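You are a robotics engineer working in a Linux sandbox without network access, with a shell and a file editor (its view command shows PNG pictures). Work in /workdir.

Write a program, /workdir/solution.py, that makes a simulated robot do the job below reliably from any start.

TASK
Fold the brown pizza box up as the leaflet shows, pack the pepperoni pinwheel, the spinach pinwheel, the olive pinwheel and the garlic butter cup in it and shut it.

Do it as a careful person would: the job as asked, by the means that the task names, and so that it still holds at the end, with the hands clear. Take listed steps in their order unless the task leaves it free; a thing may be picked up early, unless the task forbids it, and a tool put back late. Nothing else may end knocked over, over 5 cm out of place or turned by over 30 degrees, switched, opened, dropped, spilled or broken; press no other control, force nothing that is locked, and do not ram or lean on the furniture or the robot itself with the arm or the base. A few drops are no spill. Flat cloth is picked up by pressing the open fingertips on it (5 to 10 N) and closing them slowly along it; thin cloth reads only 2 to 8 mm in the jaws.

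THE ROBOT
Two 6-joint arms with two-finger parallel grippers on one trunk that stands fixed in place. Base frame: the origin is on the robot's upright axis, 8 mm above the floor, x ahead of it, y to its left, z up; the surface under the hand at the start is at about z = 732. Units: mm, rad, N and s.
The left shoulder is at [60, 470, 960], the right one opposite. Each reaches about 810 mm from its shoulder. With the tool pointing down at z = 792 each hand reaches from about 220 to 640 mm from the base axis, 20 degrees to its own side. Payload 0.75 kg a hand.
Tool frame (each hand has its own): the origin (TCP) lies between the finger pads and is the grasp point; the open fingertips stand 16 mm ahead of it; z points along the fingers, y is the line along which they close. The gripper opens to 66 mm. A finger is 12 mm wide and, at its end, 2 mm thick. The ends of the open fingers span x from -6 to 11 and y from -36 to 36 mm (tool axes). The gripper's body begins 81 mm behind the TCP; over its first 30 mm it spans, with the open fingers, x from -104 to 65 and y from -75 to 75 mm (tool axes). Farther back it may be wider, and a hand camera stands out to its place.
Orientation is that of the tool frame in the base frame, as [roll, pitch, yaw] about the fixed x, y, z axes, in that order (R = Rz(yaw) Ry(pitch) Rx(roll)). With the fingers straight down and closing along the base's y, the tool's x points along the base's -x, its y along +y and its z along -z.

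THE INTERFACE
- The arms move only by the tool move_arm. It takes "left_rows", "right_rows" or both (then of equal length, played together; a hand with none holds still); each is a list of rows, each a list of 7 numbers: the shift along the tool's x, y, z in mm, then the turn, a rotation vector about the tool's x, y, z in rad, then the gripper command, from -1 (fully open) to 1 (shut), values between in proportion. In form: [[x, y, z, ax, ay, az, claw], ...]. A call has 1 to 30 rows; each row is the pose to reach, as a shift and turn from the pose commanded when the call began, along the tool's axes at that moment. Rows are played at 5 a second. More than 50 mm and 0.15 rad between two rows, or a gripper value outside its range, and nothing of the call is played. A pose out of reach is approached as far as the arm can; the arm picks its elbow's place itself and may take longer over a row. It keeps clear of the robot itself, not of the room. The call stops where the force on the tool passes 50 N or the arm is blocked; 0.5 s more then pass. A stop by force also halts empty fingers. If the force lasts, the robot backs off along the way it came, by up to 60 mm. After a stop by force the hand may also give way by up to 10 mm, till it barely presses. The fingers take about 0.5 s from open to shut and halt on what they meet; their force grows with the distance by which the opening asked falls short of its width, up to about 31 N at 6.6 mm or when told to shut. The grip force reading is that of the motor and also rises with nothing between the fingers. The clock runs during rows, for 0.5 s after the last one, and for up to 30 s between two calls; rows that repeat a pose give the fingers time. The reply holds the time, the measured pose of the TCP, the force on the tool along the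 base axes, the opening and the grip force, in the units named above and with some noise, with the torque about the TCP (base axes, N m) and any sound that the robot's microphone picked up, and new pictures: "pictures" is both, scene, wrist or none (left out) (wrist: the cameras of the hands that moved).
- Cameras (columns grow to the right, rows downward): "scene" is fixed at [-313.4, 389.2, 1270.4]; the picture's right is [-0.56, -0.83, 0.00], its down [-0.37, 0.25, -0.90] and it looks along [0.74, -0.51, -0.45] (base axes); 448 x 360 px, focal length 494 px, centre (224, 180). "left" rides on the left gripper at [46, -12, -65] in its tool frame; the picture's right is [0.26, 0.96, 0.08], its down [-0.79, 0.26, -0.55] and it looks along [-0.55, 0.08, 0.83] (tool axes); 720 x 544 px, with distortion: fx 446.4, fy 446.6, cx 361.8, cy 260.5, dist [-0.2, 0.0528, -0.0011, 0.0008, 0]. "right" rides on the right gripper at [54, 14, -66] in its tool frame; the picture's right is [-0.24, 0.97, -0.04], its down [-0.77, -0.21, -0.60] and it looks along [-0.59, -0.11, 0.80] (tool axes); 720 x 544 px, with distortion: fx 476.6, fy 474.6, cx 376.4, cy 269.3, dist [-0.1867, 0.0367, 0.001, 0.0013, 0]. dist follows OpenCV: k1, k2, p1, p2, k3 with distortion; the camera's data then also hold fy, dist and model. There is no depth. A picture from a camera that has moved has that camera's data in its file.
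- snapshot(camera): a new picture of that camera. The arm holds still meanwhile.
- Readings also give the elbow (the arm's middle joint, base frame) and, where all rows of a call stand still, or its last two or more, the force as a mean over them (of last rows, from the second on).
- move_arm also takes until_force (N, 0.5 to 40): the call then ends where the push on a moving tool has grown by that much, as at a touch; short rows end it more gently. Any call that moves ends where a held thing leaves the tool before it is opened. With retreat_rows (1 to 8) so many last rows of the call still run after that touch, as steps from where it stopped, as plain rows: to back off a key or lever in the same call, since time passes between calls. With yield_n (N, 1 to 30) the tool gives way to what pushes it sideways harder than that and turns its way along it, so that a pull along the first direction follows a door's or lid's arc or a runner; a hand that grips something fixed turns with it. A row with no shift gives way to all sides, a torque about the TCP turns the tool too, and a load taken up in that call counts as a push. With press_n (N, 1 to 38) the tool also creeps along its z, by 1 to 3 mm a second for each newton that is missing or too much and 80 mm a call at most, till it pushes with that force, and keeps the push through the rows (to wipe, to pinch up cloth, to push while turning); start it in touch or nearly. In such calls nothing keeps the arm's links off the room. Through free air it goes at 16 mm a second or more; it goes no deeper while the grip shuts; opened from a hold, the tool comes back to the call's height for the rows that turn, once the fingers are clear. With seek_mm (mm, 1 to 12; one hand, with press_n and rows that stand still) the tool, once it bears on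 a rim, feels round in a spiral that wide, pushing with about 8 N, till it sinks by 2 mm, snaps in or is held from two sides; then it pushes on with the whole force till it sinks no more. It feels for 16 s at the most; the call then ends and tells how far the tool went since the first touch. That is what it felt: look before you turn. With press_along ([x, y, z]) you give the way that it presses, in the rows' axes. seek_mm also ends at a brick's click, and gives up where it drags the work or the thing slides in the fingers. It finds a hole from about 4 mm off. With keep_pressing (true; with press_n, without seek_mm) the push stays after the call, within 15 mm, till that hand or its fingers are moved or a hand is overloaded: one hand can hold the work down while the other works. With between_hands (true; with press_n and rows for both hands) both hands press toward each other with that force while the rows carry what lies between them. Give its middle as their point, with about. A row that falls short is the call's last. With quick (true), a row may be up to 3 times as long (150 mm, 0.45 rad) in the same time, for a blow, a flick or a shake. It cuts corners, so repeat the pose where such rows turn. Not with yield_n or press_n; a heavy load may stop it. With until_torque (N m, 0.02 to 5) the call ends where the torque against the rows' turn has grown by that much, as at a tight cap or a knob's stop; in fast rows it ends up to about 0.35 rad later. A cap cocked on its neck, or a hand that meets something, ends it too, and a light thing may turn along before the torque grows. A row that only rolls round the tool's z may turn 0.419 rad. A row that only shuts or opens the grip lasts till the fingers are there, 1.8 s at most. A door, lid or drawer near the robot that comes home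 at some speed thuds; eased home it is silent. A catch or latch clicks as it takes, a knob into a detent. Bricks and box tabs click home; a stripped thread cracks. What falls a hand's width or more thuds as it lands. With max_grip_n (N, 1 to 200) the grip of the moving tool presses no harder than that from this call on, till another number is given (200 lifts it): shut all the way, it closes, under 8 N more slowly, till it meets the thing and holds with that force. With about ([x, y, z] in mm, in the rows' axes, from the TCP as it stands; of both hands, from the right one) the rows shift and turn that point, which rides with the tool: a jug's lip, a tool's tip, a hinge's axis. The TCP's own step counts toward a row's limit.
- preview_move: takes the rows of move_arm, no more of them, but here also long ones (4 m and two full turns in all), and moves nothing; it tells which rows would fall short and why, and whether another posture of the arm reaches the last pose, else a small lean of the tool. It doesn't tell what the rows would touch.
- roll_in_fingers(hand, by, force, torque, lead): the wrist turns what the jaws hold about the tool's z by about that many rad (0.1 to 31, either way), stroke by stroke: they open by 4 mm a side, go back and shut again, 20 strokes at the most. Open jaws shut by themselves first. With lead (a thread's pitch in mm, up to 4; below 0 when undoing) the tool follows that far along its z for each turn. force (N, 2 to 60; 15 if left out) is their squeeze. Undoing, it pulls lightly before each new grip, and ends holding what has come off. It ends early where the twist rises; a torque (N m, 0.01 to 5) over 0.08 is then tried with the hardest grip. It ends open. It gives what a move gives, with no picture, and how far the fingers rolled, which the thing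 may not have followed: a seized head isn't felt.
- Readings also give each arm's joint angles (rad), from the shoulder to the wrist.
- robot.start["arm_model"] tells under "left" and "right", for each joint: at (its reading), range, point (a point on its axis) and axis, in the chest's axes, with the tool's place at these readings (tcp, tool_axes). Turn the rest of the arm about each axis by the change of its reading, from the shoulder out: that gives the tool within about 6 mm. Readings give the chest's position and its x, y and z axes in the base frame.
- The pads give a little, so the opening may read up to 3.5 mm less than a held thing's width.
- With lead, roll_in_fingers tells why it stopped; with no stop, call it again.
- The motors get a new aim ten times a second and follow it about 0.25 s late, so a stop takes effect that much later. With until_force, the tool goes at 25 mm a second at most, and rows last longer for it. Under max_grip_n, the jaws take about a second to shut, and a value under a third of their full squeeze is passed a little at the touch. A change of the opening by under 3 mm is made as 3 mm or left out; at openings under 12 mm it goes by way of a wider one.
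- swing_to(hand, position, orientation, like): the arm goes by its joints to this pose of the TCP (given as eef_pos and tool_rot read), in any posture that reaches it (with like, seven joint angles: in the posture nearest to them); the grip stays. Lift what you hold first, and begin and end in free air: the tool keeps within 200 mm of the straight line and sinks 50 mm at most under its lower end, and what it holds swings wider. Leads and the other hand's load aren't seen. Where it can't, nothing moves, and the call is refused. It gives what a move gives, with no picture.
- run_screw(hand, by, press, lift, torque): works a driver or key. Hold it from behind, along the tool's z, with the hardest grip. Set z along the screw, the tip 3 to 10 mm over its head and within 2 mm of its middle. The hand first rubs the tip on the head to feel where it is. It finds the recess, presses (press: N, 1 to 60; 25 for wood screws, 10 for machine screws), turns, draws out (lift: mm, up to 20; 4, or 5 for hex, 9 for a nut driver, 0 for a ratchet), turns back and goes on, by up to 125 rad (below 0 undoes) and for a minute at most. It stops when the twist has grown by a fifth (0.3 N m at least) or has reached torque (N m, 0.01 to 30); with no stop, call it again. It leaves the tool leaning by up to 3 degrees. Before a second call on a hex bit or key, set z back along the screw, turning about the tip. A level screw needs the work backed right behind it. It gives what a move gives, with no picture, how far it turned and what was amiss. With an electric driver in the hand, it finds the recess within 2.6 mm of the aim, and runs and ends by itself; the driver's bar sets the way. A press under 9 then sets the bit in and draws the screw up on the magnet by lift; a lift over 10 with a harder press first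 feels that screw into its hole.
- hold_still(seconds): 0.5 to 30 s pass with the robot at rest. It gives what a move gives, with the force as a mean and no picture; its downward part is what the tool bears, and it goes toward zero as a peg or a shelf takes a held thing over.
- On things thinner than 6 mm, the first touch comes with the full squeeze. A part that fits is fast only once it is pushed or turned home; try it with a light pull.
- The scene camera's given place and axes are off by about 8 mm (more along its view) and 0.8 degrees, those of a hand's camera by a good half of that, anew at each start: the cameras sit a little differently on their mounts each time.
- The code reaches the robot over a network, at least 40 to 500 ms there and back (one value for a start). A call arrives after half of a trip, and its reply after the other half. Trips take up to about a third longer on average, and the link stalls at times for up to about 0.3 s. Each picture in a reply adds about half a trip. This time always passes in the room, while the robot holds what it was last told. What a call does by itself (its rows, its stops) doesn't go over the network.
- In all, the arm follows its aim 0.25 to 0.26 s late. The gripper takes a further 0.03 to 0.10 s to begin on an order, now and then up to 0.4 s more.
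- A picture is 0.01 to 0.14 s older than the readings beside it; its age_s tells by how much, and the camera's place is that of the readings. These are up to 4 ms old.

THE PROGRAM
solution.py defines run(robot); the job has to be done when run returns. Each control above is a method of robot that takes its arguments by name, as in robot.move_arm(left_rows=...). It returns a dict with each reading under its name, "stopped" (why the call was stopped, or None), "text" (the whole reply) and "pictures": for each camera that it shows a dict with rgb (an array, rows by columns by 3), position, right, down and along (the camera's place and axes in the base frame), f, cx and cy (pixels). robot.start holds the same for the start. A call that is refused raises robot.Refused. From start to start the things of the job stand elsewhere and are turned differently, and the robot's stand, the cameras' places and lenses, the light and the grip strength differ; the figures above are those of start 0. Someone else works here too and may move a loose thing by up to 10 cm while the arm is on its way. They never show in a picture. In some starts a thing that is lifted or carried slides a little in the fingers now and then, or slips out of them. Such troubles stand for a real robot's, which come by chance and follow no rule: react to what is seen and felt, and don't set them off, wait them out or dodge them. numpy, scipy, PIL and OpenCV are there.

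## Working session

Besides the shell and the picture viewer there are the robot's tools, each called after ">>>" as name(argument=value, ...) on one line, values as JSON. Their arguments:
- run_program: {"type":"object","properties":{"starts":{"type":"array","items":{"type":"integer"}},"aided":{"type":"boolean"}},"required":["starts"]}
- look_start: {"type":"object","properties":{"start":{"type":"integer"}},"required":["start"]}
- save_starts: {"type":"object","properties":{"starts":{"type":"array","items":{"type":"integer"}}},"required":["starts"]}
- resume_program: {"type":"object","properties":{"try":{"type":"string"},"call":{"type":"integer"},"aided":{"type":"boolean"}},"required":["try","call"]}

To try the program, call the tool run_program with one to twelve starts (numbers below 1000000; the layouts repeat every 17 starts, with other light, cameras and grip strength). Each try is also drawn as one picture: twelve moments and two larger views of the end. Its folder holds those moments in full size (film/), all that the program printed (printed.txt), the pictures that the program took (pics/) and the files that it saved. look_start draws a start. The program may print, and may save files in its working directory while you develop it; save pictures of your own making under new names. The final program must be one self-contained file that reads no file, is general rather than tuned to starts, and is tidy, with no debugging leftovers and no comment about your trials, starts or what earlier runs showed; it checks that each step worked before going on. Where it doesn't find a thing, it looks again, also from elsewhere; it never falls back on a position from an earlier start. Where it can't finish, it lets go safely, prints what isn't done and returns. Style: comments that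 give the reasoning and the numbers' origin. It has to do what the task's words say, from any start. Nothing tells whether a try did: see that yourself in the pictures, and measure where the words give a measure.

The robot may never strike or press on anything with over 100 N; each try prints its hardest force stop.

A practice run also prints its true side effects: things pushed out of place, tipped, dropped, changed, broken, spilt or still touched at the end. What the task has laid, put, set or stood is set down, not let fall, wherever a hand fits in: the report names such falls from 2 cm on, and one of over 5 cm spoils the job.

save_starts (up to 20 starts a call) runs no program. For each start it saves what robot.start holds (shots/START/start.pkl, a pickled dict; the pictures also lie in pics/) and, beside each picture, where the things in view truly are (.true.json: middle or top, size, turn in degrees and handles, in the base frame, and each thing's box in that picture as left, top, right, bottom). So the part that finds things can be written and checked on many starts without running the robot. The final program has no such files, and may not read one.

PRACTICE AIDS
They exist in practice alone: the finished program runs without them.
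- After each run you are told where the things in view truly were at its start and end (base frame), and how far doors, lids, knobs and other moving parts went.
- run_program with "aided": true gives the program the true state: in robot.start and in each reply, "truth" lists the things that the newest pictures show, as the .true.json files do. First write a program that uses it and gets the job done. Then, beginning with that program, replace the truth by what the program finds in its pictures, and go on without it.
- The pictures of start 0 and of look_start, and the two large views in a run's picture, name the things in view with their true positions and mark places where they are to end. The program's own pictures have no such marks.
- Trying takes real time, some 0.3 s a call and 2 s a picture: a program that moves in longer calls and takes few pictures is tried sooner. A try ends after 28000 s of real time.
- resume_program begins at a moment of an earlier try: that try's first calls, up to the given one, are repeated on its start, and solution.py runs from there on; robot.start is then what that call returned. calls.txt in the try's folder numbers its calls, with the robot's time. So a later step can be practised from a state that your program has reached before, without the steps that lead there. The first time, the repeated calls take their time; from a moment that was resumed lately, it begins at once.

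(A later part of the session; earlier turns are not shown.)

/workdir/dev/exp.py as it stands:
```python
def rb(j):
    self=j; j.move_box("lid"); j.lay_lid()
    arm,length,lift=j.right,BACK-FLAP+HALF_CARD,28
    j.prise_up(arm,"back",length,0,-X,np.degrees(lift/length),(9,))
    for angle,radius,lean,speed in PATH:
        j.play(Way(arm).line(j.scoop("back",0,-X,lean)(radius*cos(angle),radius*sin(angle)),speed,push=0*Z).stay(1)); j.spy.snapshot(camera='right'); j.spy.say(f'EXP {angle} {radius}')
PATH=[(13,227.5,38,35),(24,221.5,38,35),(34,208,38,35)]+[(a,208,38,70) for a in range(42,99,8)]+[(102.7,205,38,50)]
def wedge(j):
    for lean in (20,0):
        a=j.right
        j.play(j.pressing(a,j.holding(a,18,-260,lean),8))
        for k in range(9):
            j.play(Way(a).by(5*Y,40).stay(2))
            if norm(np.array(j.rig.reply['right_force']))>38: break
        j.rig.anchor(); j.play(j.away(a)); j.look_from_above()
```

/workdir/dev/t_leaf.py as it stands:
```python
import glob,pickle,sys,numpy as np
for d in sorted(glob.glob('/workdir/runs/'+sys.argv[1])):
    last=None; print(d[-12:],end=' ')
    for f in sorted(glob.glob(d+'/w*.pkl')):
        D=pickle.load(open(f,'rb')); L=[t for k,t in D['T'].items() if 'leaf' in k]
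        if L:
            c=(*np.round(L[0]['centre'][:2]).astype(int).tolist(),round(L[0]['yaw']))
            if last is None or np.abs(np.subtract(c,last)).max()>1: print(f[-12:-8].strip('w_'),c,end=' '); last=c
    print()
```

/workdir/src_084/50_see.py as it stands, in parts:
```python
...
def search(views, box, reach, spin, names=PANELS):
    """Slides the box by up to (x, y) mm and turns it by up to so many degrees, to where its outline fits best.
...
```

>>> run_program(starts=[207,208,209,210,211,212,213,215], aided=true)

```text
start 207: the program ran to its end; ended at 2211 s after 751 calls; force stops 1, the hardest at 70 N; side effects: none; picture: runs/088_start207/film.png
truly, at the start (base frame, mm): brown pizza box middle [360.0, -194.0, 741.0], turned 173.0 degrees; pepperoni pinwheel middle [554.0, -16.0, 750.0], turned 12.0 degrees; brown pizza box inside top [360.0, -196.0, 743.0], turned 173.0 degrees; spinach pinwheel middle [535.0, 82.0, 750.0], turned -54.0 degrees; olive pinwheel middle [447.0, 56.0, 750.0], turned -76.0 degrees; garlic butter cup middle [286.0, 87.0, 751.0], turned -168.0 degrees; brown pizza box left side middle [476.0, -209.0, 741.0], turned to 0.0 degrees (shut 90.0, open 0.0); brown pizza box back wall middle [345.0, -316.0, 741.0], turned to -0.0 degrees (shut 90.0, open 0.0); brown pizza box front wall middle [376.0, -73.0, 741.0], turned to -0.0 degrees (shut 90.0, open 0.0); brown pizza box right side middle [244.0, -179.0, 741.0], turned to 0.0 degrees (shut 90.0, open 0.0); brown pizza box wall top middle [379.0, -44.0, 741.0], turned to -0.0 degrees (shut 90.0, open 0.0); brown pizza box left back ear middle [461.0, -330.0, 741.0], turned to 0.0 degrees (shut 90.0, open 0.0); brown pizza box left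 front ear middle [492.0, -87.0, 741.0], turned to -0.0 degrees (shut 90.0, open 0.0); brown pizza box right front ear middle [260.0, -58.0, 741.0], turned to -0.0 degrees (shut 90.0, open 0.0); brown pizza box inner wall middle [383.0, -16.0, 741.0], turned to 0.0 degrees (shut 90.0, open 0.0); pizza box leaflet middle [648.0, -302.0, 872.0], turned -87.0 degrees
truly, at the end (base frame, mm): brown pizza box middle [390.0, 69.0, 741.0], turned 180.0 degrees; brown pizza box wall top middle [390.0, 162.0, 792.0], turned to 91.0 degrees (shut 90.0, open 0.0); brown pizza box front wall middle [390.0, 166.0, 767.0], turned to 89.4 degrees (shut 90.0, open 0.0); brown pizza box inner wall middle [390.0, 159.0, 767.0], turned to 88.2 degrees (shut 90.0, open 0.0); brown pizza box lid flap middle [390.0, 155.0, 765.0], turned to 88.7 degrees (shut 90.0, open 0.0); brown pizza box lid middle [390.0, 64.0, 789.0], turned to 91.6 degrees (shut 90.0, open 0.0); pizza box leaflet middle [648.0, -302.0, 872.0], turned -87.0 degrees; brown pizza box right lid wing middle [304.0, 68.0, 769.0], turned to 93.1 degrees (shut 90.0, open 0.0); brown pizza box right side middle [298.0, 70.0, 767.0], turned to 89.4 degrees (shut 90.0, open 0.0); brown pizza box left side middle [482.0, 68.0, 767.0], turned to 89.4 degrees (shut 90.0, open 0.0); brown pizza box back wall middle [389.0, -27.0, 767.0], turned to 90.5 degrees (shut 90.0, open 0.0)
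truly, parts that move: brown pizza box left side turns from 90 (shut) to 0 (open) degrees: 0 at the start, 0 to 141.4 on the way, 89.4 at the end; brown pizza box back wall turns from 90 (shut) to 0 (open) degrees: -0 at the start, -0.1 to 90.7 on the way, 90.5 at the end; brown pizza box front wall turns from 90 (shut) to 0 (open) degrees: -0 at the start, -0 to 91.3 on the way, 89.4 at the end; brown pizza box right side turns from 90 (shut) to 0 (open) degrees: 0 at the start, 0 to 144.1 on the way, 89.4 at the end; brown pizza box wall top turns from 90 (shut) to 0 (open) degrees: -0 at the start, -0.1 to 96.6 on the way, 91 at the end; brown pizza box left back ear turns from 90 (shut) to 0 (open) degrees: 0 at the start, -14.1 to 160.8 on the way, 90.1 at the end; brown pizza box left front ear turns from 90 (shut) to 0 (open) degrees: -0 at the start, -14.1 to 144.4 on the way, 89.6 at the end; brown pizza box right front ear turns from 90 (shut) to 0 (open) degrees: -0 at the start, -22.2 to 148.1 on the way, 89.6 at the end

start 208: the program ran to its end; ended at 2071 s after 745 calls; force stops 0; side effects: none; picture: runs/088_start208/film.png
truly, at the start (base frame, mm): brown pizza box middle [421.0, -136.0, 745.0], turned -170.0 degrees; pepperoni pinwheel middle [293.0, 83.0, 753.0], turned 144.0 degrees; brown pizza box inside top [421.0, -138.0, 747.0], turned -170.0 degrees; spinach pinwheel middle [373.0, 191.0, 753.0], turned 77.0 degrees; olive pinwheel middle [643.0, 177.0, 753.0], turned -59.0 degrees; garlic butter cup middle [454.0, 173.0, 754.0], turned -47.0 degrees; brown pizza box right side middle [306.0, -156.0, 745.0], turned to 0.0 degrees (shut 90.0, open 0.0); brown pizza box right front ear middle [285.0,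 -35.0, 745.0], turned to -0.0 degrees (shut 90.0, open 0.0); brown pizza box front wall middle [401.0, -16.0, 745.0], turned to -0.0 degrees (shut 90.0, open 0.0); brown pizza box wall top middle [396.0, 13.0, 745.0], turned to -0.0 degrees (shut 90.0, open 0.0); brown pizza box inner wall middle [391.0, 41.0, 745.0], turned to 0.0 degrees (shut 90.0, open 0.0); brown pizza box right back ear middle [326.0, -276.0, 745.0], turned to 0.0 degrees (shut 90.0, open 0.0); brown pizza box back wall middle [442.0, -257.0, 745.0], turned to -0.0 degrees (shut 90.0, open 0.0); brown pizza box left side middle [537.0, -116.0, 745.0], turned to 0.0 degrees (shut 90.0, open 0.0); brown pizza box left front ear middle [516.0, 4.0, 745.0], turned to -0.0 degrees (shut 90.0, open 0.0); brown pizza box left back ear middle [557.0, -237.0, 745.0], turned to 0.0 degrees (shut 90.0, open 0.0)
truly, at the end (base frame, mm): brown pizza box middle [387.0, 68.0, 745.0], turned -180.0 degrees; brown pizza box wall top middle [387.0, 162.0, 796.0], turned to 92.2 degrees (shut 90.0, open 0.0); brown pizza box front wall middle [387.0, 165.0, 771.0], turned to 89.5 degrees (shut 90.0, open 0.0); brown pizza box lid flap middle [387.0, 153.0, 778.0], turned to 88.1 degrees (shut 90.0, open 0.0); brown pizza box inner wall middle [387.0, 158.0, 771.0], turned to 87.0 degrees (shut 90.0, open 0.0); brown pizza box lid middle [387.0, 61.0, 798.0], turned to 91.5 degrees (shut 90.0, open 0.0); brown pizza box right lid wing middle [300.0, 64.0, 778.0], turned to 89.6 degrees (shut 90.0, open 0.0); brown pizza box right side middle [296.0, 68.0, 771.0], turned to 89.5 degrees (shut 90.0, open 0.0); brown pizza box left lid wing middle [474.0, 65.0, 778.0], turned to 90.3 degrees (shut 90.0, open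 0.0); brown pizza box left side middle [479.0, 69.0, 771.0], turned to 89.6 degrees (shut 90.0, open 0.0); brown pizza box back wall middle [388.0, -30.0, 771.0], turned to 87.5 degrees (shut 90.0, open 0.0); pizza box leaflet middle [705.0, -113.0, 876.0], turned -81.0 degrees
truly, parts that move: brown pizza box right side turns from 90 (shut) to 0 (open) degrees: 0 at the start, 0 to 146.7 on the way, 89.5 at the end; brown pizza box right front ear turns from 90 (shut) to 0 (open) degrees: -0 at the start, -27.9 to 149.7 on the way, 89.6 at the end; brown pizza box front wall turns from 90 (shut) to 0 (open) degrees: -0 at the start, -0 to 90.6 on the way, 89.5 at the end; brown pizza box wall top turns from 90 (shut) to 0 (open) degrees: -0 at the start, -0 to 97.5 on the way, 92.2 at the end; brown pizza box inner wall turns from 90 (shut) to 0 (open) degrees: 0 at the start, 0 to 111.5 on the way, 87 at the end; brown pizza box right back ear turns from 90 (shut) to 0 (open) degrees: 0 at the start, -27.9 to 157.6 on the way, 90.3 at the end; brown pizza box back wall turns from 90 (shut) to 0 (open) degrees: -0 at the start, -0.1 to 90.6 on the way, 87.5 at the end; brown pizza box left side turns from 90 (shut) to 0 (open) degrees: 0 at the start, 0 to 145.7 on the way, 89.6 at the end

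start 209: the program ran to its end; ended at 2007 s after 717 calls; force stops 0; side effects: none; picture: runs/088_start209/film.png
truly, at the start (base frame, mm): brown pizza box middle [326.0, -90.0, 751.0], turned -173.0 degrees; pepperoni pinwheel middle [278.0, 136.0, 760.0], turned 138.0 degrees; brown pizza box inside top [326.0, -92.0, 753.0], turned -173.0 degrees; spinach pinwheel middle [554.0, 134.0, 760.0], turned -94.0 degrees; olive pinwheel middle [535.0, -58.0, 760.0], turned 17.0 degrees; garlic butter cup middle [529.0, 31.0, 760.0], turned -4.0 degrees; brown pizza box inner wall middle [306.0, 88.0, 751.0], turned to 0.0 degrees (shut 90.0, open 0.0); brown pizza box wall top middle [309.0, 60.0, 751.0], turned to -0.0 degrees (shut 90.0, open 0.0); brown pizza box left front ear middle [428.0, 45.0, 751.0], turned to -0.0 degrees (shut 90.0, open 0.0); brown pizza box front wall middle [312.0, 31.0, 751.0], turned to -0.0 degrees (shut 90.0, open 0.0); brown pizza box back wall middle [340.0, -212.0, 751.0], turned to -0.0 degrees (shut 90.0, open 0.0); brown pizza box right back ear middle [224.0, -225.0, 751.0], turned to 0.0 degrees (shut 90.0, open 0.0); brown pizza box right side middle [210.0, -104.0, 751.0], turned to -0.0 degrees (shut 90.0, open 0.0); brown pizza box left back ear middle [456.0, -198.0, 751.0], turned to 0.0 degrees (shut 90.0, open 0.0); brown pizza box left side middle [442.0, -77.0, 751.0], turned to 0.0 degrees (shut 90.0, open 0.0); brown pizza box right front ear middle [196.0, 18.0, 751.0], turned to -0.0 degrees (shut 90.0, open 0.0)
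truly, at the end (base frame, mm): brown pizza box middle [388.0, 60.0, 751.0], turned 179.0 degrees; brown pizza box wall top middle [389.0, 153.0, 802.0], turned to 92.4 degrees (shut 90.0, open 0.0); brown pizza box front wall middle [389.0, 156.0, 777.0], turned to 89.5 degrees (shut 90.0, open 0.0); brown pizza box inner wall middle [389.0, 149.0, 777.0], turned to 86.7 degrees (shut 90.0, open 0.0); brown pizza box lid flap middle [389.0, 145.0, 781.0], turned to 87.4 degrees (shut 90.0, open 0.0); brown pizza box lid middle [388.0, 53.0, 802.0], turned to 92.3 degrees (shut 90.0, open 0.0); brown pizza box right lid wing middle [301.0, 57.0, 782.0], turned to 90.8 degrees (shut 90.0, open 0.0); brown pizza box right side middle [296.0, 60.0, 777.0], turned to 89.6 degrees (shut 90.0, open 0.0); brown pizza box left lid wing middle [474.0, 55.0, 782.0], turned to 91.6 degrees (shut 90.0, open 0.0); brown pizza box back wall middle [387.0, -38.0, 777.0], turned to 87.7 degrees (shut 90.0, open 0.0); brown pizza box left side middle [480.0, 59.0, 777.0], turned to 89.6 degrees (shut 90.0, open 0.0)
truly, parts that move: brown pizza box inner wall turns from 90 (shut) to 0 (open) degrees: 0 at the start, -0.1 to 108.6 on the way, 86.7 at the end; brown pizza box wall top turns from 90 (shut) to 0 (open) degrees: -0 at the start, -0.1 to 97.6 on the way, 92.4 at the end; brown pizza box left front ear turns from 90 (shut) to 0 (open) degrees: -0 at the start, -27.9 to 145.8 on the way, 89.6 at the end; brown pizza box front wall turns from 90 (shut) to 0 (open) degrees: -0 at the start, -0 to 90.5 on the way, 89.5 at the end; brown pizza box back wall turns from 90 (shut) to 0 (open) degrees: -0 at the start, -0 to 90.5 on the way, 87.7 at the end; brown pizza box right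 back ear turns from 90 (shut) to 0 (open) degrees: 0 at the start, -27.9 to 161.1 on the way, 91 at the end; brown pizza box right side turns from 90 (shut) to 0 (open) degrees: -0 at the start, -0 to 146.4 on the way, 89.6 at the end; brown pizza box left back ear turns from 90 (shut) to 0 (open) degrees: 0 at the start, -27.9 to 156.8 on the way, 91 at the end

start 210: the program ran to its end; ended at 2094 s after 736 calls; force stops 0; side effects: none; picture: runs/088_start210/film.png
truly, at the start (base frame, mm): brown pizza box middle [312.0, -145.0, 750.0], turned 176.0 degrees; pepperoni pinwheel middle [297.0, 173.0, 758.0], turned 30.0 degrees; brown pizza box inside top [312.0, -147.0, 752.0], turned 176.0 degrees; spinach pinwheel middle [305.0, 87.0, 758.0], turned 81.0 degrees; olive pinwheel middle [530.0, 86.0, 758.0], turned -23.0 degrees; garlic butter cup middle [427.0, 187.0, 760.0], turned 34.0 degrees; brown pizza box left side middle [429.0, -153.0, 750.0], turned to 0.0 degrees (shut 90.0, open 0.0); brown pizza box left back ear middle [421.0, -275.0, 750.0], turned to 0.0 degrees (shut 90.0, open 0.0); brown pizza box back wall middle [304.0, -267.0, 750.0], turned to -0.0 degrees (shut 90.0, open 0.0); brown pizza box left front ear middle [437.0, -31.0, 750.0], turned to -0.0 degrees (shut 90.0, open 0.0); brown pizza box front wall middle [320.0, -23.0, 750.0], turned to -0.0 degrees (shut 90.0, open 0.0); brown pizza box right side middle [195.0, -138.0, 750.0], turned to 0.0 degrees (shut 90.0, open 0.0); brown pizza box wall top middle [322.0, 5.0, 750.0], turned to -0.0 degrees (shut 90.0, open 0.0); pizza box leaflet middle [646.0, -237.0, 882.0], turned -105.0 degrees; brown pizza box right back ear middle [187.0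, -259.0, 750.0], turned to 0.0 degrees (shut 90.0, open 0.0); brown pizza box inner wall middle [324.0, 34.0, 750.0], turned to 0.0 degrees (shut 90.0, open 0.0)
truly, at the end (base frame, mm): brown pizza box middle [382.0, 70.0, 750.0], turned 179.0 degrees; brown pizza box wall top middle [383.0, 163.0, 801.0], turned to 93.1 degrees (shut 90.0, open 0.0); brown pizza box front wall middle [383.0, 167.0, 776.0], turned to 89.5 degrees (shut 90.0, open 0.0); brown pizza box lid flap middle [383.0, 155.0, 782.0], turned to 87.9 degrees (shut 90.0, open 0.0); brown pizza box inner wall middle [383.0, 160.0, 776.0], turned to 86.1 degrees (shut 90.0, open 0.0); brown pizza box lid middle [382.0, 63.0, 802.0], turned to 91.8 degrees (shut 90.0, open 0.0); brown pizza box right lid wing middle [295.0, 68.0, 782.0], turned to 87.9 degrees (shut 90.0, open 0.0); brown pizza box right side middle [291.0, 71.0, 776.0], turned to 89.6 degrees (shut 90.0, open 0.0); brown pizza box left lid wing middle [470.0, 66.0, 782.0], turned to 87.9 degrees (shut 90.0, open 0.0); brown pizza box left side middle [474.0, 69.0, 776.0], turned to 89.6 degrees (shut 90.0, open 0.0); pizza box leaflet middle [660.0, -239.0, 882.0], turned -102.0 degrees; brown pizza box back wall middle [381.0, -28.0, 776.0], turned to 87.8 degrees (shut 90.0, open 0.0)
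truly, parts that move: brown pizza box left side turns from 90 (shut) to 0 (open) degrees: 0 at the start, 0 to 142.7 on the way, 89.6 at the end; brown pizza box left back ear turns from 90 (shut) to 0 (open) degrees: 0 at the start, -17.8 to 158.9 on the way, 92.3 at the end; brown pizza box back wall turns from 90 (shut) to 0 (open) degrees: -0 at the start, -0 to 90.7 on the way, 87.8 at the end; brown pizza box left front ear turns from 90 (shut) to 0 (open) degrees: -0 at the start, -17.9 to 149.1 on the way, 89.6 at the end; brown pizza box front wall turns from 90 (shut) to 0 (open) degrees: -0 at the start, -0 to 91.2 on the way, 89.5 at the end; brown pizza box right side turns from 90 (shut) to 0 (open) degrees: 0 at the start, 0 to 143.9 on the way, 89.6 at the end; brown pizza box wall top turns from 90 (shut) to 0 (open) degrees: -0 at the start, -0.1 to 97.3 on the way, 93.1 at the end; brown pizza box right back ear turns from 90 (shut) to 0 (open) degrees: 0 at the start, -21.3 to 160.7 on the way, 92.3 at the end

start 211: the program ran to its end; ended at 2069 s after 753 calls; force stops 0; side effects: none; picture: runs/088_start211/film.png
truly, at the start (base frame, mm): brown pizza box middle [450.0, -235.0, 743.0], turned 176.0 degrees; pepperoni pinwheel middle [432.0, 153.0, 752.0], turned 10.0 degrees; brown pizza box inside top [450.0, -237.0, 745.0], turned 176.0 degrees; spinach pinwheel middle [550.0, 144.0, 752.0], turned 178.0 degrees; olive pinwheel middle [624.0, 138.0, 752.0], turned 91.0 degrees; garlic butter cup middle [331.0, 94.0, 752.0], turned -84.0 degrees; brown pizza box right side middle [333.0, -227.0, 743.0], turned to 0.0 degrees (shut 90.0, open 0.0); brown pizza box right front ear middle [342.0, -105.0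, 743.0], turned to -0.0 degrees (shut 90.0, open 0.0); brown pizza box inner wall middle [463.0, -56.0, 743.0], turned to 0.0 degrees (shut 90.0, open 0.0); brown pizza box wall top middle [461.0, -85.0, 743.0], turned to -0.0 degrees (shut 90.0, open 0.0); brown pizza box front wall middle [459.0, -113.0, 743.0], turned to -0.0 degrees (shut 90.0, open 0.0); brown pizza box right back ear middle [325.0, -348.0, 743.0], turned to 0.0 degrees (shut 90.0, open 0.0); brown pizza box back wall middle [441.0, -357.0, 743.0], turned to -0.0 degrees (shut 90.0, open 0.0); brown pizza box left side middle [567.0, -244.0, 743.0], turned to 0.0 degrees (shut 90.0, open 0.0); brown pizza box left front ear middle [576.0, -122.0, 743.0], turned to -0.0 degrees (shut 90.0, open 0.0); brown pizza box right lid wing middle [326.0, -470.0, 743.0], turned to 0.0 degrees (shut 90.0, open 0.0)
truly, at the end (base frame, mm): brown pizza box middle [381.0, 67.0, 743.0], turned -179.0 degrees; brown pizza box wall top middle [378.0, 161.0, 794.0], turned to 91.2 degrees (shut 90.0, open 0.0); brown pizza box front wall middle [378.0, 164.0, 769.0], turned to 89.4 degrees (shut 90.0, open 0.0); brown pizza box lid flap middle [379.0, 152.0, 778.0], turned to 88.3 degrees (shut 90.0, open 0.0); brown pizza box inner wall middle [378.0, 157.0, 769.0], turned to 88.0 degrees (shut 90.0, open 0.0); brown pizza box lid middle [381.0, 60.0, 797.0], turned to 91.1 degrees (shut 90.0, open 0.0); brown pizza box right lid wing middle [293.0, 62.0, 777.0], turned to 87.9 degrees (shut 90.0, open 0.0); brown pizza box right side middle [289.0, 65.0, 769.0], turned to 89.6 degrees (shut 90.0, open 0.0); brown pizza box left lid wing middle [467.0, 66.0, 777.0], turned to 92.9 degrees (shut 90.0, open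 0.0); brown pizza box left side middle [472.0, 70.0, 769.0], turned to 89.6 degrees (shut 90.0, open 0.0); brown pizza box back wall middle [383.0, -31.0, 769.0], turned to 87.5 degrees (shut 90.0, open 0.0); pizza box leaflet middle [762.0, -312.0, 875.0], turned -92.0 degrees
truly, parts that move: brown pizza box right side turns from 90 (shut) to 0 (open) degrees: 0 at the start, 0 to 141.9 on the way, 89.6 at the end; brown pizza box right front ear turns from 90 (shut) to 0 (open) degrees: -0 at the start, -15.9 to 148.6 on the way, 89.6 at the end; brown pizza box inner wall turns from 90 (shut) to 0 (open) degrees: 0 at the start, 0 to 112 on the way, 88 at the end; brown pizza box wall top turns from 90 (shut) to 0 (open) degrees: -0 at the start, -0.1 to 96.5 on the way, 91.2 at the end; brown pizza box front wall turns from 90 (shut) to 0 (open) degrees: -0 at the start, -0 to 92.3 on the way, 89.4 at the end; brown pizza box right back ear turns from 90 (shut) to 0 (open) degrees: 0 at the start, -15.9 to 159.7 on the way, 90.2 at the end; brown pizza box back wall turns from 90 (shut) to 0 (open) degrees: -0 at the start, -0 to 90.7 on the way, 87.5 at the end; brown pizza box left side turns from 90 (shut) to 0 (open) degrees: 0 at the start, 0 to 137.9 on the way, 89.6 at the end

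start 212: the program ran to its end; ended at 1968 s after 763 calls; force stops 0; side effects: none; picture: runs/088_start212/film.png
truly, at the start (base frame, mm): brown pizza box middle [376.0, -156.0, 745.0], turned 169.0 degrees; pepperoni pinwheel middle [294.0, 85.0, 752.0], turned 6.0 degrees; brown pizza box inside top [375.0, -157.0, 746.0], turned 169.0 degrees; spinach pinwheel middle [510.0, 116.0, 752.0], turned -74.0 degrees; olive pinwheel middle [587.0, 186.0, 752.0], turned 147.0 degrees; garlic butter cup middle [421.0, 72.0, 754.0], turned 77.0 degrees; brown pizza box right side middle [261.0, -133.0, 745.0], turned to 0.0 degrees (shut 90.0, open 0.0); brown pizza box inner wall middle [410.0, 21.0, 745.0], turned to 0.0 degrees (shut 90.0, open 0.0); brown pizza box wall top middle [405.0, -7.0, 745.0], turned to -0.0 degrees (shut 90.0, open 0.0); brown pizza box right front ear middle [285.0, -13.0, 745.0], turned to -0.0 degrees (shut 90.0, open 0.0); brown pizza box right back ear middle [237.0, -253.0, 745.0], turned to 0.0 degrees (shut 90.0, open 0.0); brown pizza box front wall middle [399.0, -36.0, 745.0], turned to -0.0 degrees (shut 90.0, open 0.0); brown pizza box back wall middle [352.0, -276.0, 745.0], turned to -0.0 degrees (shut 90.0, open 0.0); brown pizza box left side middle [491.0, -178.0, 745.0], turned to 0.0 degrees (shut 90.0, open 0.0); brown pizza box left front ear middle [514.0, -58.0, 745.0], turned to -0.0 degrees (shut 90.0, open 0.0); brown pizza box right lid wing middle [224.0, -373.0, 745.0], turned to 0.0 degrees (shut 90.0, open 0.0)
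truly, at the end (base frame, mm): brown pizza box middle [388.0, 67.0, 745.0], turned 180.0 degrees; brown pizza box wall top middle [388.0, 160.0, 795.0], turned to 92.3 degrees (shut 90.0, open 0.0); brown pizza box front wall middle [388.0, 164.0, 770.0], turned to 89.5 degrees (shut 90.0, open 0.0); brown pizza box inner wall middle [388.0, 156.0, 770.0], turned to 86.9 degrees (shut 90.0, open 0.0); brown pizza box lid flap middle [388.0, 153.0, 768.0], turned to 87.4 degrees (shut 90.0, open 0.0); brown pizza box lid middle [388.0, 61.0, 792.0], turned to 92.7 degrees (shut 90.0, open 0.0); brown pizza box right side middle [296.0, 67.0, 770.0], turned to 89.5 degrees (shut 90.0, open 0.0); brown pizza box right lid wing middle [301.0, 64.0, 772.0], turned to 90.6 degrees (shut 90.0, open 0.0); brown pizza box left lid wing middle [475.0, 64.0, 772.0], turned to 88.6 degrees (shut 90.0, open 0.0); brown pizza box left side middle [480.0, 67.0, 770.0], turned to 89.5 degrees (shut 90.0, open 0.0); pizza box leaflet middle [673.0, -249.0, 876.0], turned -98.0 degrees; brown pizza box back wall middle [388.0, -30.0, 770.0], turned to 89.4 degrees (shut 90.0, open 0.0)
truly, parts that move: brown pizza box right side turns from 90 (shut) to 0 (open) degrees: 0 at the start, 0 to 145 on the way, 89.5 at the end; brown pizza box inner wall turns from 90 (shut) to 0 (open) degrees: 0 at the start, -0.2 to 110.3 on the way, 86.9 at the end; brown pizza box wall top turns from 90 (shut) to 0 (open) degrees: -0 at the start, -0.2 to 97.4 on the way, 92.3 at the end; brown pizza box right front ear turns from 90 (shut) to 0 (open) degrees: -0 at the start, -24.7 to 148.9 on the way, 89.6 at the end; brown pizza box right back ear turns from 90 (shut) to 0 (open) degrees: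 0 at the start, -24.7 to 158.7 on the way, 90.4 at the end; brown pizza box front wall turns from 90 (shut) to 0 (open) degrees: -0 at the start, -0 to 90.8 on the way, 89.5 at the end; brown pizza box back wall turns from 90 (shut) to 0 (open) degrees: -0 at the start, -0 to 90.6 on the way, 89.4 at the end; brown pizza box left side turns from 90 (shut) to 0 (open) degrees: 0 at the start, 0 to 142.8 on the way, 89.5 at the end

start 213: the program ran to its end; ended at 2175 s after 723 calls; force stops 0; side effects: pinwheel broken; picture: runs/088_start213/film.png
truly, at the start (base frame, mm): brown pizza box middle [334.0, -162.0, 737.0], turned 173.0 degrees; pepperoni pinwheel middle [374.0, 196.0, 746.0], turned 135.0 degrees; brown pizza box inside top [334.0, -164.0, 738.0], turned 173.0 degrees; spinach pinwheel middle [471.0, 130.0, 746.0], turned 127.0 degrees; olive pinwheel middle [370.0, 91.0, 746.0], turned -8.0 degrees; garlic butter cup middle [543.0, 130.0, 745.0], turned 93.0 degrees; brown pizza box front wall middle [349.0, -41.0, 737.0], turned to -0.0 degrees (shut 90.0, open 0.0); brown pizza box wall top middle [353.0, -12.0, 737.0], turned to -0.0 degrees (shut 90.0, open 0.0); brown pizza box inner wall middle [357.0, 16.0, 737.0], turned to 0.0 degrees (shut 90.0, open 0.0); brown pizza box right front ear middle [233.0, -25.0, 737.0], turned to -0.0 degrees (shut 90.0, open 0.0); brown pizza box left front ear middle [466.0, -55.0, 737.0], turned to -0.0 degrees (shut 90.0, open 0.0); brown pizza box left side middle [450.0, -177.0, 737.0], turned to 0.0 degrees (shut 90.0, open 0.0); brown pizza box back wall middle [318.0, -283.0, 737.0], turned to -0.0 degrees (shut 90.0, open 0.0); brown pizza box left back ear middle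 [434.0, -298.0, 737.0], turned to 0.0 degrees (shut 90.0, open 0.0); brown pizza box lid middle [303.0, -399.0, 737.0], turned to 0.0 degrees (shut 90.0, open 0.0); brown pizza box left lid wing middle [409.0, -416.0, 737.0], turned to 0.0 degrees (shut 90.0, open 0.0)
truly, at the end (base frame, mm): brown pizza box middle [379.0, 62.0, 737.0], turned 179.0 degrees; brown pizza box wall top middle [380.0, 156.0, 788.0], turned to 93.1 degrees (shut 90.0, open 0.0); brown pizza box front wall middle [380.0, 159.0, 762.0], turned to 89.5 degrees (shut 90.0, open 0.0); brown pizza box inner wall middle [380.0, 152.0, 762.0], turned to 86.1 degrees (shut 90.0, open 0.0); brown pizza box lid flap middle [380.0, 147.0, 766.0], turned to 87.0 degrees (shut 90.0, open 0.0); brown pizza box lid middle [379.0, 55.0, 787.0], turned to 92.7 degrees (shut 90.0, open 0.0); brown pizza box right lid wing middle [292.0, 59.0, 767.0], turned to 90.9 degrees (shut 90.0, open 0.0); brown pizza box right side middle [287.0, 63.0, 762.0], turned to 89.6 degrees (shut 90.0, open 0.0); brown pizza box left lid wing middle [465.0, 58.0, 767.0], turned to 92.2 degrees (shut 90.0, open 0.0); brown pizza box left side middle [470.0, 61.0, 762.0], turned to 89.6 degrees (shut 90.0, open 0.0); brown pizza box back wall middle [378.0, -36.0, 762.0], turned to 87.6 degrees (shut 90.0, open 0.0); pizza box leaflet middle [715.0, -250.0, 868.0], turned -76.0 degrees
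truly, parts that move: brown pizza box front wall turns from 90 (shut) to 0 (open) degrees: -0 at the start, -0 to 92.4 on the way, 89.5 at the end; brown pizza box wall top turns from 90 (shut) to 0 (open) degrees: -0 at the start, -0.1 to 97.4 on the way, 93.1 at the end; brown pizza box inner wall turns from 90 (shut) to 0 (open) degrees: 0 at the start, 0 to 111 on the way, 86.1 at the end; brown pizza box right front ear turns from 90 (shut) to 0 (open) degrees: -0 at the start, -20.7 to 151.2 on the way, 89.6 at the end; brown pizza box left front ear turns from 90 (shut) to 0 (open) degrees: -0 at the start, -16.3 to 147.6 on the way, 89.6 at the end; brown pizza box left side turns from 90 (shut) to 0 (open) degrees: 0 at the start, 0 to 142 on the way, 89.6 at the end; brown pizza box back wall turns from 90 (shut) to 0 (open) degrees: -0 at the start, -0 to 90.6 on the way, 87.6 at the end; brown pizza box left back ear turns from 90 (shut) to 0 (open) degrees: 0 at the start, -16.2 to 158.7 on the way, 90 at the end

start 215: the program ran to its end; ended at 2121 s after 768 calls; force stops 0; side effects: pinwheel broken; pinwheel broken; pinwheel broken; picture: runs/088_start215/film.png
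truly, at the start (base frame, mm): brown pizza box middle [291.0, -163.0, 732.0], turned -179.0 degrees; pepperoni pinwheel middle [449.0, 191.0, 740.0], turned 29.0 degrees; brown pizza box inside top [292.0, -164.0, 733.0], turned -179.0 degrees; spinach pinwheel middle [525.0, 41.0, 740.0], turned -83.0 degrees; olive pinwheel middle [384.0, 157.0, 740.0], turned -150.0 degrees; brown pizza box inner wall middle [290.0, 17.0, 732.0], turned to 0.0 degrees (shut 90.0, open 0.0); brown pizza box left front ear middle [407.0, -39.0, 732.0], turned to -0.0 degrees (shut 90.0, open 0.0); brown pizza box wall top middle [290.0, -11.0, 732.0], turned to -0.0 degrees (shut 90.0, open 0.0); brown pizza box front wall middle [290.0, -40.0, 732.0], turned to -0.0 degrees (shut 90.0, open 0.0); brown pizza box left side middle [409.0, -161.0, 732.0], turned to 0.0 degrees (shut 90.0, open 0.0); brown pizza box back wall middle [293.0, -285.0, 732.0], turned to -0.0 degrees (shut 90.0, open 0.0); brown pizza box left back ear middle [410.0, -283.0, 732.0], turned to 0.0 degrees (shut 90.0, open 0.0); pizza box leaflet middle [611.0, -264.0, 863.0], turned -87.0 degrees; brown pizza box lid middle [294.0, -402.0, 732.0], turned to 0.0 degrees (shut 90.0, open 0.0); brown pizza box left lid wing middle [401.0, -404.0, 732.0], turned to 0.0 degrees (shut 90.0, open 0.0)
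truly, at the end (base frame, mm): brown pizza box middle [387.0, 70.0, 732.0], turned 180.0 degrees; brown pizza box wall top middle [387.0, 164.0, 783.0], turned to 91.7 degrees (shut 90.0, open 0.0); brown pizza box front wall middle [387.0, 167.0, 758.0], turned to 89.4 degrees (shut 90.0, open 0.0); brown pizza box lid flap middle [387.0, 156.0, 764.0], turned to 88.0 degrees (shut 90.0, open 0.0); brown pizza box inner wall middle [387.0, 160.0, 758.0], turned to 87.5 degrees (shut 90.0, open 0.0); brown pizza box lid middle [387.0, 63.0, 784.0], turned to 91.6 degrees (shut 90.0, open 0.0); pizza box leaflet middle [640.0, -258.0, 863.0], turned -89.0 degrees; brown pizza box right lid wing middle [302.0, 67.0, 764.0], turned to 94.8 degrees (shut 90.0, open 0.0); brown pizza box right side middle [295.0, 70.0, 758.0], turned to 89.5 degrees (shut 90.0, open 0.0); brown pizza box left lid wing middle [473.0, 67.0, 764.0], turned to 92.6 degrees (shut 90.0, open 0.0); brown pizza box left side middle [479.0, 70.0, 758.0], turned to 89.6 degrees (shut 90.0, open 0.0); brown pizza box back wall middle [387.0, -27.0, 758.0], turned to 87.6 degrees (shut 90.0, open 0.0)
truly, parts that move: brown pizza box inner wall turns from 90 (shut) to 0 (open) degrees: 0 at the start, 0 to 112.1 on the way, 87.5 at the end; brown pizza box left front ear turns from 90 (shut) to 0 (open) degrees: -0 at the start, -19.1 to 148.4 on the way, 89.6 at the end; brown pizza box wall top turns from 90 (shut) to 0 (open) degrees: -0 at the start, -0 to 97.4 on the way, 91.7 at the end; brown pizza box front wall turns from 90 (shut) to 0 (open) degrees: -0 at the start, -0 to 90.9 on the way, 89.4 at the end; brown pizza box left side turns from 90 (shut) to 0 (open) degrees: 0 at the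 start, 0 to 143 on the way, 89.6 at the end; brown pizza box back wall turns from 90 (shut) to 0 (open) degrees: -0 at the start, -0 to 90.6 on the way, 87.6 at the end; brown pizza box left back ear turns from 90 (shut) to 0 (open) degrees: 0 at the start, -19.1 to 157.8 on the way, 90.9 at the end; brown pizza box lid turns from 90 (shut) to 0 (open) degrees: 0 at the start, 0 to 91.6 on the way, 91.6 at the end
```

```bash
cd /workdir; for d in runs/088*; do echo -n "${d:5}: "; python3 - $d <<'E'
import re,sys
L=[l for l in open(sys.argv[1]+'/printed.txt') if 'P carry' in l]
n=sorted({int(re.search(r'carry:(\d+)',l)[1]) for l in L})
print(*[re.search(r' ([lr])\[',l)[1]+re.search(r' g(\S+)',l)[1] for l in L if f'carry:{n[1]} ' in l])
E
done; grep -h -B6 TROUBLE runs/088*/printed.txt | cut -c1-210; python3 dev/t_leaf.py '088*215' '088*210' | cut -c1-300
```

```text
088_start207: l50.9/3.1 l52.0/3.6 l51.0/3.1 l52.2/4.3 l50.9/3.5 l52.2/3.2 l51.8/1.2 l52.0/4.3
088_start208: l49.5/3.6 l49.9/3.1 l49.2/2.8 l50.2/3.3 l49.4/3.1 l50.0/3.2 l49.5/3.4 l50.7/1.7
088_start209: l46.6/3.1 l48.5/0.9 l47.5/2.8 l44.6/3.1 l47.5/2.4 l46.8/3.2 l46.6/3.5 l44.9/3.0
088_start210: l47.2/2.2 l46.8/2.2 l48.0/2.4 l46.0/3.1 l48.0/2.7 l47.2/2.1 l46.8/3.3 l46.0/2.1
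088_start211: l45.4/1.2 l49.0/4.1 l50.6/1.8 l50.2/1.9 l49.0/3.8 l45.4/1.3 l50.2/2.4 l49.0/4.3
088_start212: l46.8/4.0 l0.0/10.5 l52.0/2.9 l47.5/1.3 l45.8/3.9 l47.2/2.5 l46.5/4.2 l52.5/3.3 l46.5/3.2
088_start213: l48.4/3.4 l48.8/1.5 l48.8/2.3 l48.4/4.4 l42.8/3.1 l48.4/4.0 l48.8/1.7 l49.2/2.6
088_start215: l50.2/3.6 l39.4/8.9 l41.4/10.2 l42.2/2.7 l38.3/3.2 l49.1/3.5 l37.8/3.0 l40.7/3.4
[335 938s] P hold:1124 r[ -62. -284.  170.] d[ 0.1 -2.  -1.1] F[-6. -2. -2.] g66.0/0.0 | 412 -49 741 yaw 1  fS?77 fFE?85 fBE=96 nS?79 nFE?87 nBE=-9
[336 943s] P hold:1125 l[27. 22. 74.] d[0.5 0.7 0.4] F[-7.  6.  1.] g66.0/0.2 | 412 -48 741 yaw 1  fS=77 fFE=85 fBE=96 nS=79 nFE=87 nBE?-9
[337] L hold:1126 n327 0.86 e[ 3.6  0.9 -0.3]
[338 947s] P hold:1127 l[28. 20.  2.] d[ 0.6 -0.7 -2.6] F[ 0. -1. 13.] g66.0/0.1 | 412 -48 741 yaw 1  fS=77 fFE=85 fBE=96 nS=79 nFE=87 nBE?-9
   # 340 ['stopped in row 18 (right hand): the force on the tool passed its limit at 70 N (the readings are from after the stop); the commanded pose is now the measured one']
[340 959s] P bend:1298 r[ -90. -137.   51.] d[-31.7 -84.2  34.7] F[-2. -3.  8.] g32.2/1.0 | 412 -48 741 yaw 1  fS=77 fFE=85 fBE=96 nS=79 nFE=87 nBE=-7
TROUBLE 340 stopped in row 18 (right hand): the force on the tool passed its limit at 70 N (the readings are from after the stop); the commanded pose is now the measured one [('attempt', 1868), ('fold_ear', 137
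088_start215 031 (611, -264, -87) 0265 (619, -263, -89) 0354 (639, -258, -89) 
```

```bash
cd /workdir; grep -n '^def ' dev/exp.py; grep -A8 'P carry' runs/088_start215/printed.txt | grep -v '^--' | cut -d'|' -f1 | cut -c1-200 | sed -n 1,34p
```

```text
1:def rb(j):
8:def wedge(j):
[39 101s] P carry:1736 l[-47. 294.   3.] d[-1.1  1.1  0.3] F[ 0. -0.  3.] g66.0/0.0 
[40 104s] P carry:1737 l[-45. 293.   2.] d[ 0.2  0.2 -0.8] F[-0. -0.  3.] g50.2/3.6 
[41 106s] P carry:1747 l[-46. 293.  34.] d[-0.   0.7 -0.6] F[ 1. -3. -5.] g50.2/3.7 
[42 110s] P carry:1747 l[282. 555.  33.] d[ 0.2 -1.  -0.7] F[-7.  2. -0.] g50.2/4.2 
[43 111s] P carry:1747 l[282. 556.   2.] d[0.3 0.  1. ] F[-3.  0.  3.] g50.2/3.6 
[44 114s] P carry:1752 l[282. 556.  69.] d[-0.4  0.4  0.7] F[-0. -0. -4.] g66.0/0.1 
[45 116s] P find_piece:1661 r[  55. -170.  180.] d[-2.2 -0.7 -0.1] F[-6. -3. -1.] g66.0/0.0 
[46 117s] P find_piece:1662 l[274. 549.  65.] d[0.1 0.9 1.2] F[12. -1. -2.] g66.0/0.0 
[47] FOOD 1v [571. 395.]gar[1.9 0.9]
[48 120s] P find_piece:1661 r[  54. -170.  179.] d[-2.7 -0.6 -0.7] F[-6. -3. -1.] g66.0/0.1 
[49 123s] P find_piece:1662 l[ 75. 324.  63.] d[-0.5  0.9 -0.6] F[ 5. -5. -1.] g66.0/0.0 
[50] FOOD 1v [448. 187.]pep[-1.5 -2.2] [385. 155.]oli[-0.1 -0.9] [520.  40.]spi[-5.1  0.4]
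[51 127s] P carry:1736 l[ 95. 319.   2.] d[-0.1  1.6 -0. ] F[-1.  1.  3.] g66.0/0.1 
[52 131s] P carry:1737 l[ 95. 320.   1.] d[-0.5  1.6 -0.9] F[-2.  1.  2.] g39.4/8.9 
[53 132s] P carry:1747 l[ 95. 320.  34.] d[-0.6  2.  -0.8] F[-1. -0. -4.] g38.3/4.2 
[54 135s] P carry:1747 l[202. 557.  34.] d[-0.7 -0.7  0.7] F[-6.  2.  0.] g38.3/3.3 
[55 136s] P carry:1747 l[204. 558.   2.] d[0.5 0.5 1. ] F[-0. -1.  1.] g38.3/3.6 
[56 139s] P carry:1752 l[203. 558.  68.] d[-0.3  1.1 -0.9] F[-0.  1. -3.] g66.0/0.1 
[57 140s] P find_piece:1661 r[  54. -170.  180.] d[-2.5 -0.4 -0.1] F[-6. -3. -2.] g66.0/0.1 
[58 142s] P find_piece:1662 l[184. 552.  64.] d[-0.2  0.1  0. ] F[ 8. -1. -2.] g66.0/0.0 
[59] FOOD 1v [492. 396.]oli[ 3.3 -0.2] [572. 395.]gar[3.3 0.7]
[60 144s] P find_piece:1661 r[  56. -170.  180.] d[-0.8 -0.5  0.5] F[-5. -2. -1.] g66.0/0.1 
[61 147s] P find_piece:1662 l[142. 365.  65.] d[-0.8  0.5  1.2] F[-6.  4.  0.] g66.0/0.1 
[62] FOOD 1v [450. 190.]pep[0.4 0.2]
[63 151s] P carry:1736 l[161. 353.   2.] d[-0.5  0.3  0.1] F[ 0. -0.  2.] g66.0/0.0 
[64 154s] P carry:1737 l[161. 353.   1.] d[-0.9  1.  -1.5] F[-4.  1.  2.] g41.4/10.2 
[65 156s] P carry:1747 l[161. 354.  34.] d[-0.9  1.2 -0.5] F[-1.  1. -4.] g40.5/3.4 
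[66 158s] P carry:1747 l[124. 557.  31.] d[ 0.3 -1.2 -2. ] F[ 6. -2. -4.] g40.5/2.7 
[67 160s] P carry:1747 l[122. 559.   1.] d[-1.4  0.6 -0.1] F[-0. -0.  6.] g40.5/3.1 
[68 163s] P carry:1752 l[121. 559.  68.] d[-1.7  0.8 -0.2] F[-1. -0. -5.] g66.0/0.0 
[69 164s] P find_piece:1661 r[  54. -171.  179.] d[-3.  -1.  -0.3] F[-6. -2. -1.] g66.0/0.0 
[70 166s] P find_piece:1662 l[103. 563.  64.] d[-0.6  0.8  0.8] F[ 6. -2. -2.] g66.0/0.1 
[71] FOOD 1v [411. 395.]pep[2.  0.2] [488. 396.]oli[-0.6 -0.9] [574. 394.]gar[ 4.8 -0. ]
[72 169s] P find_piece:1661 r[  56. -170.  180.] d[-1.1 -0.2 -0.1] F[-5. -3. -2.] g66.0/0.1 
```

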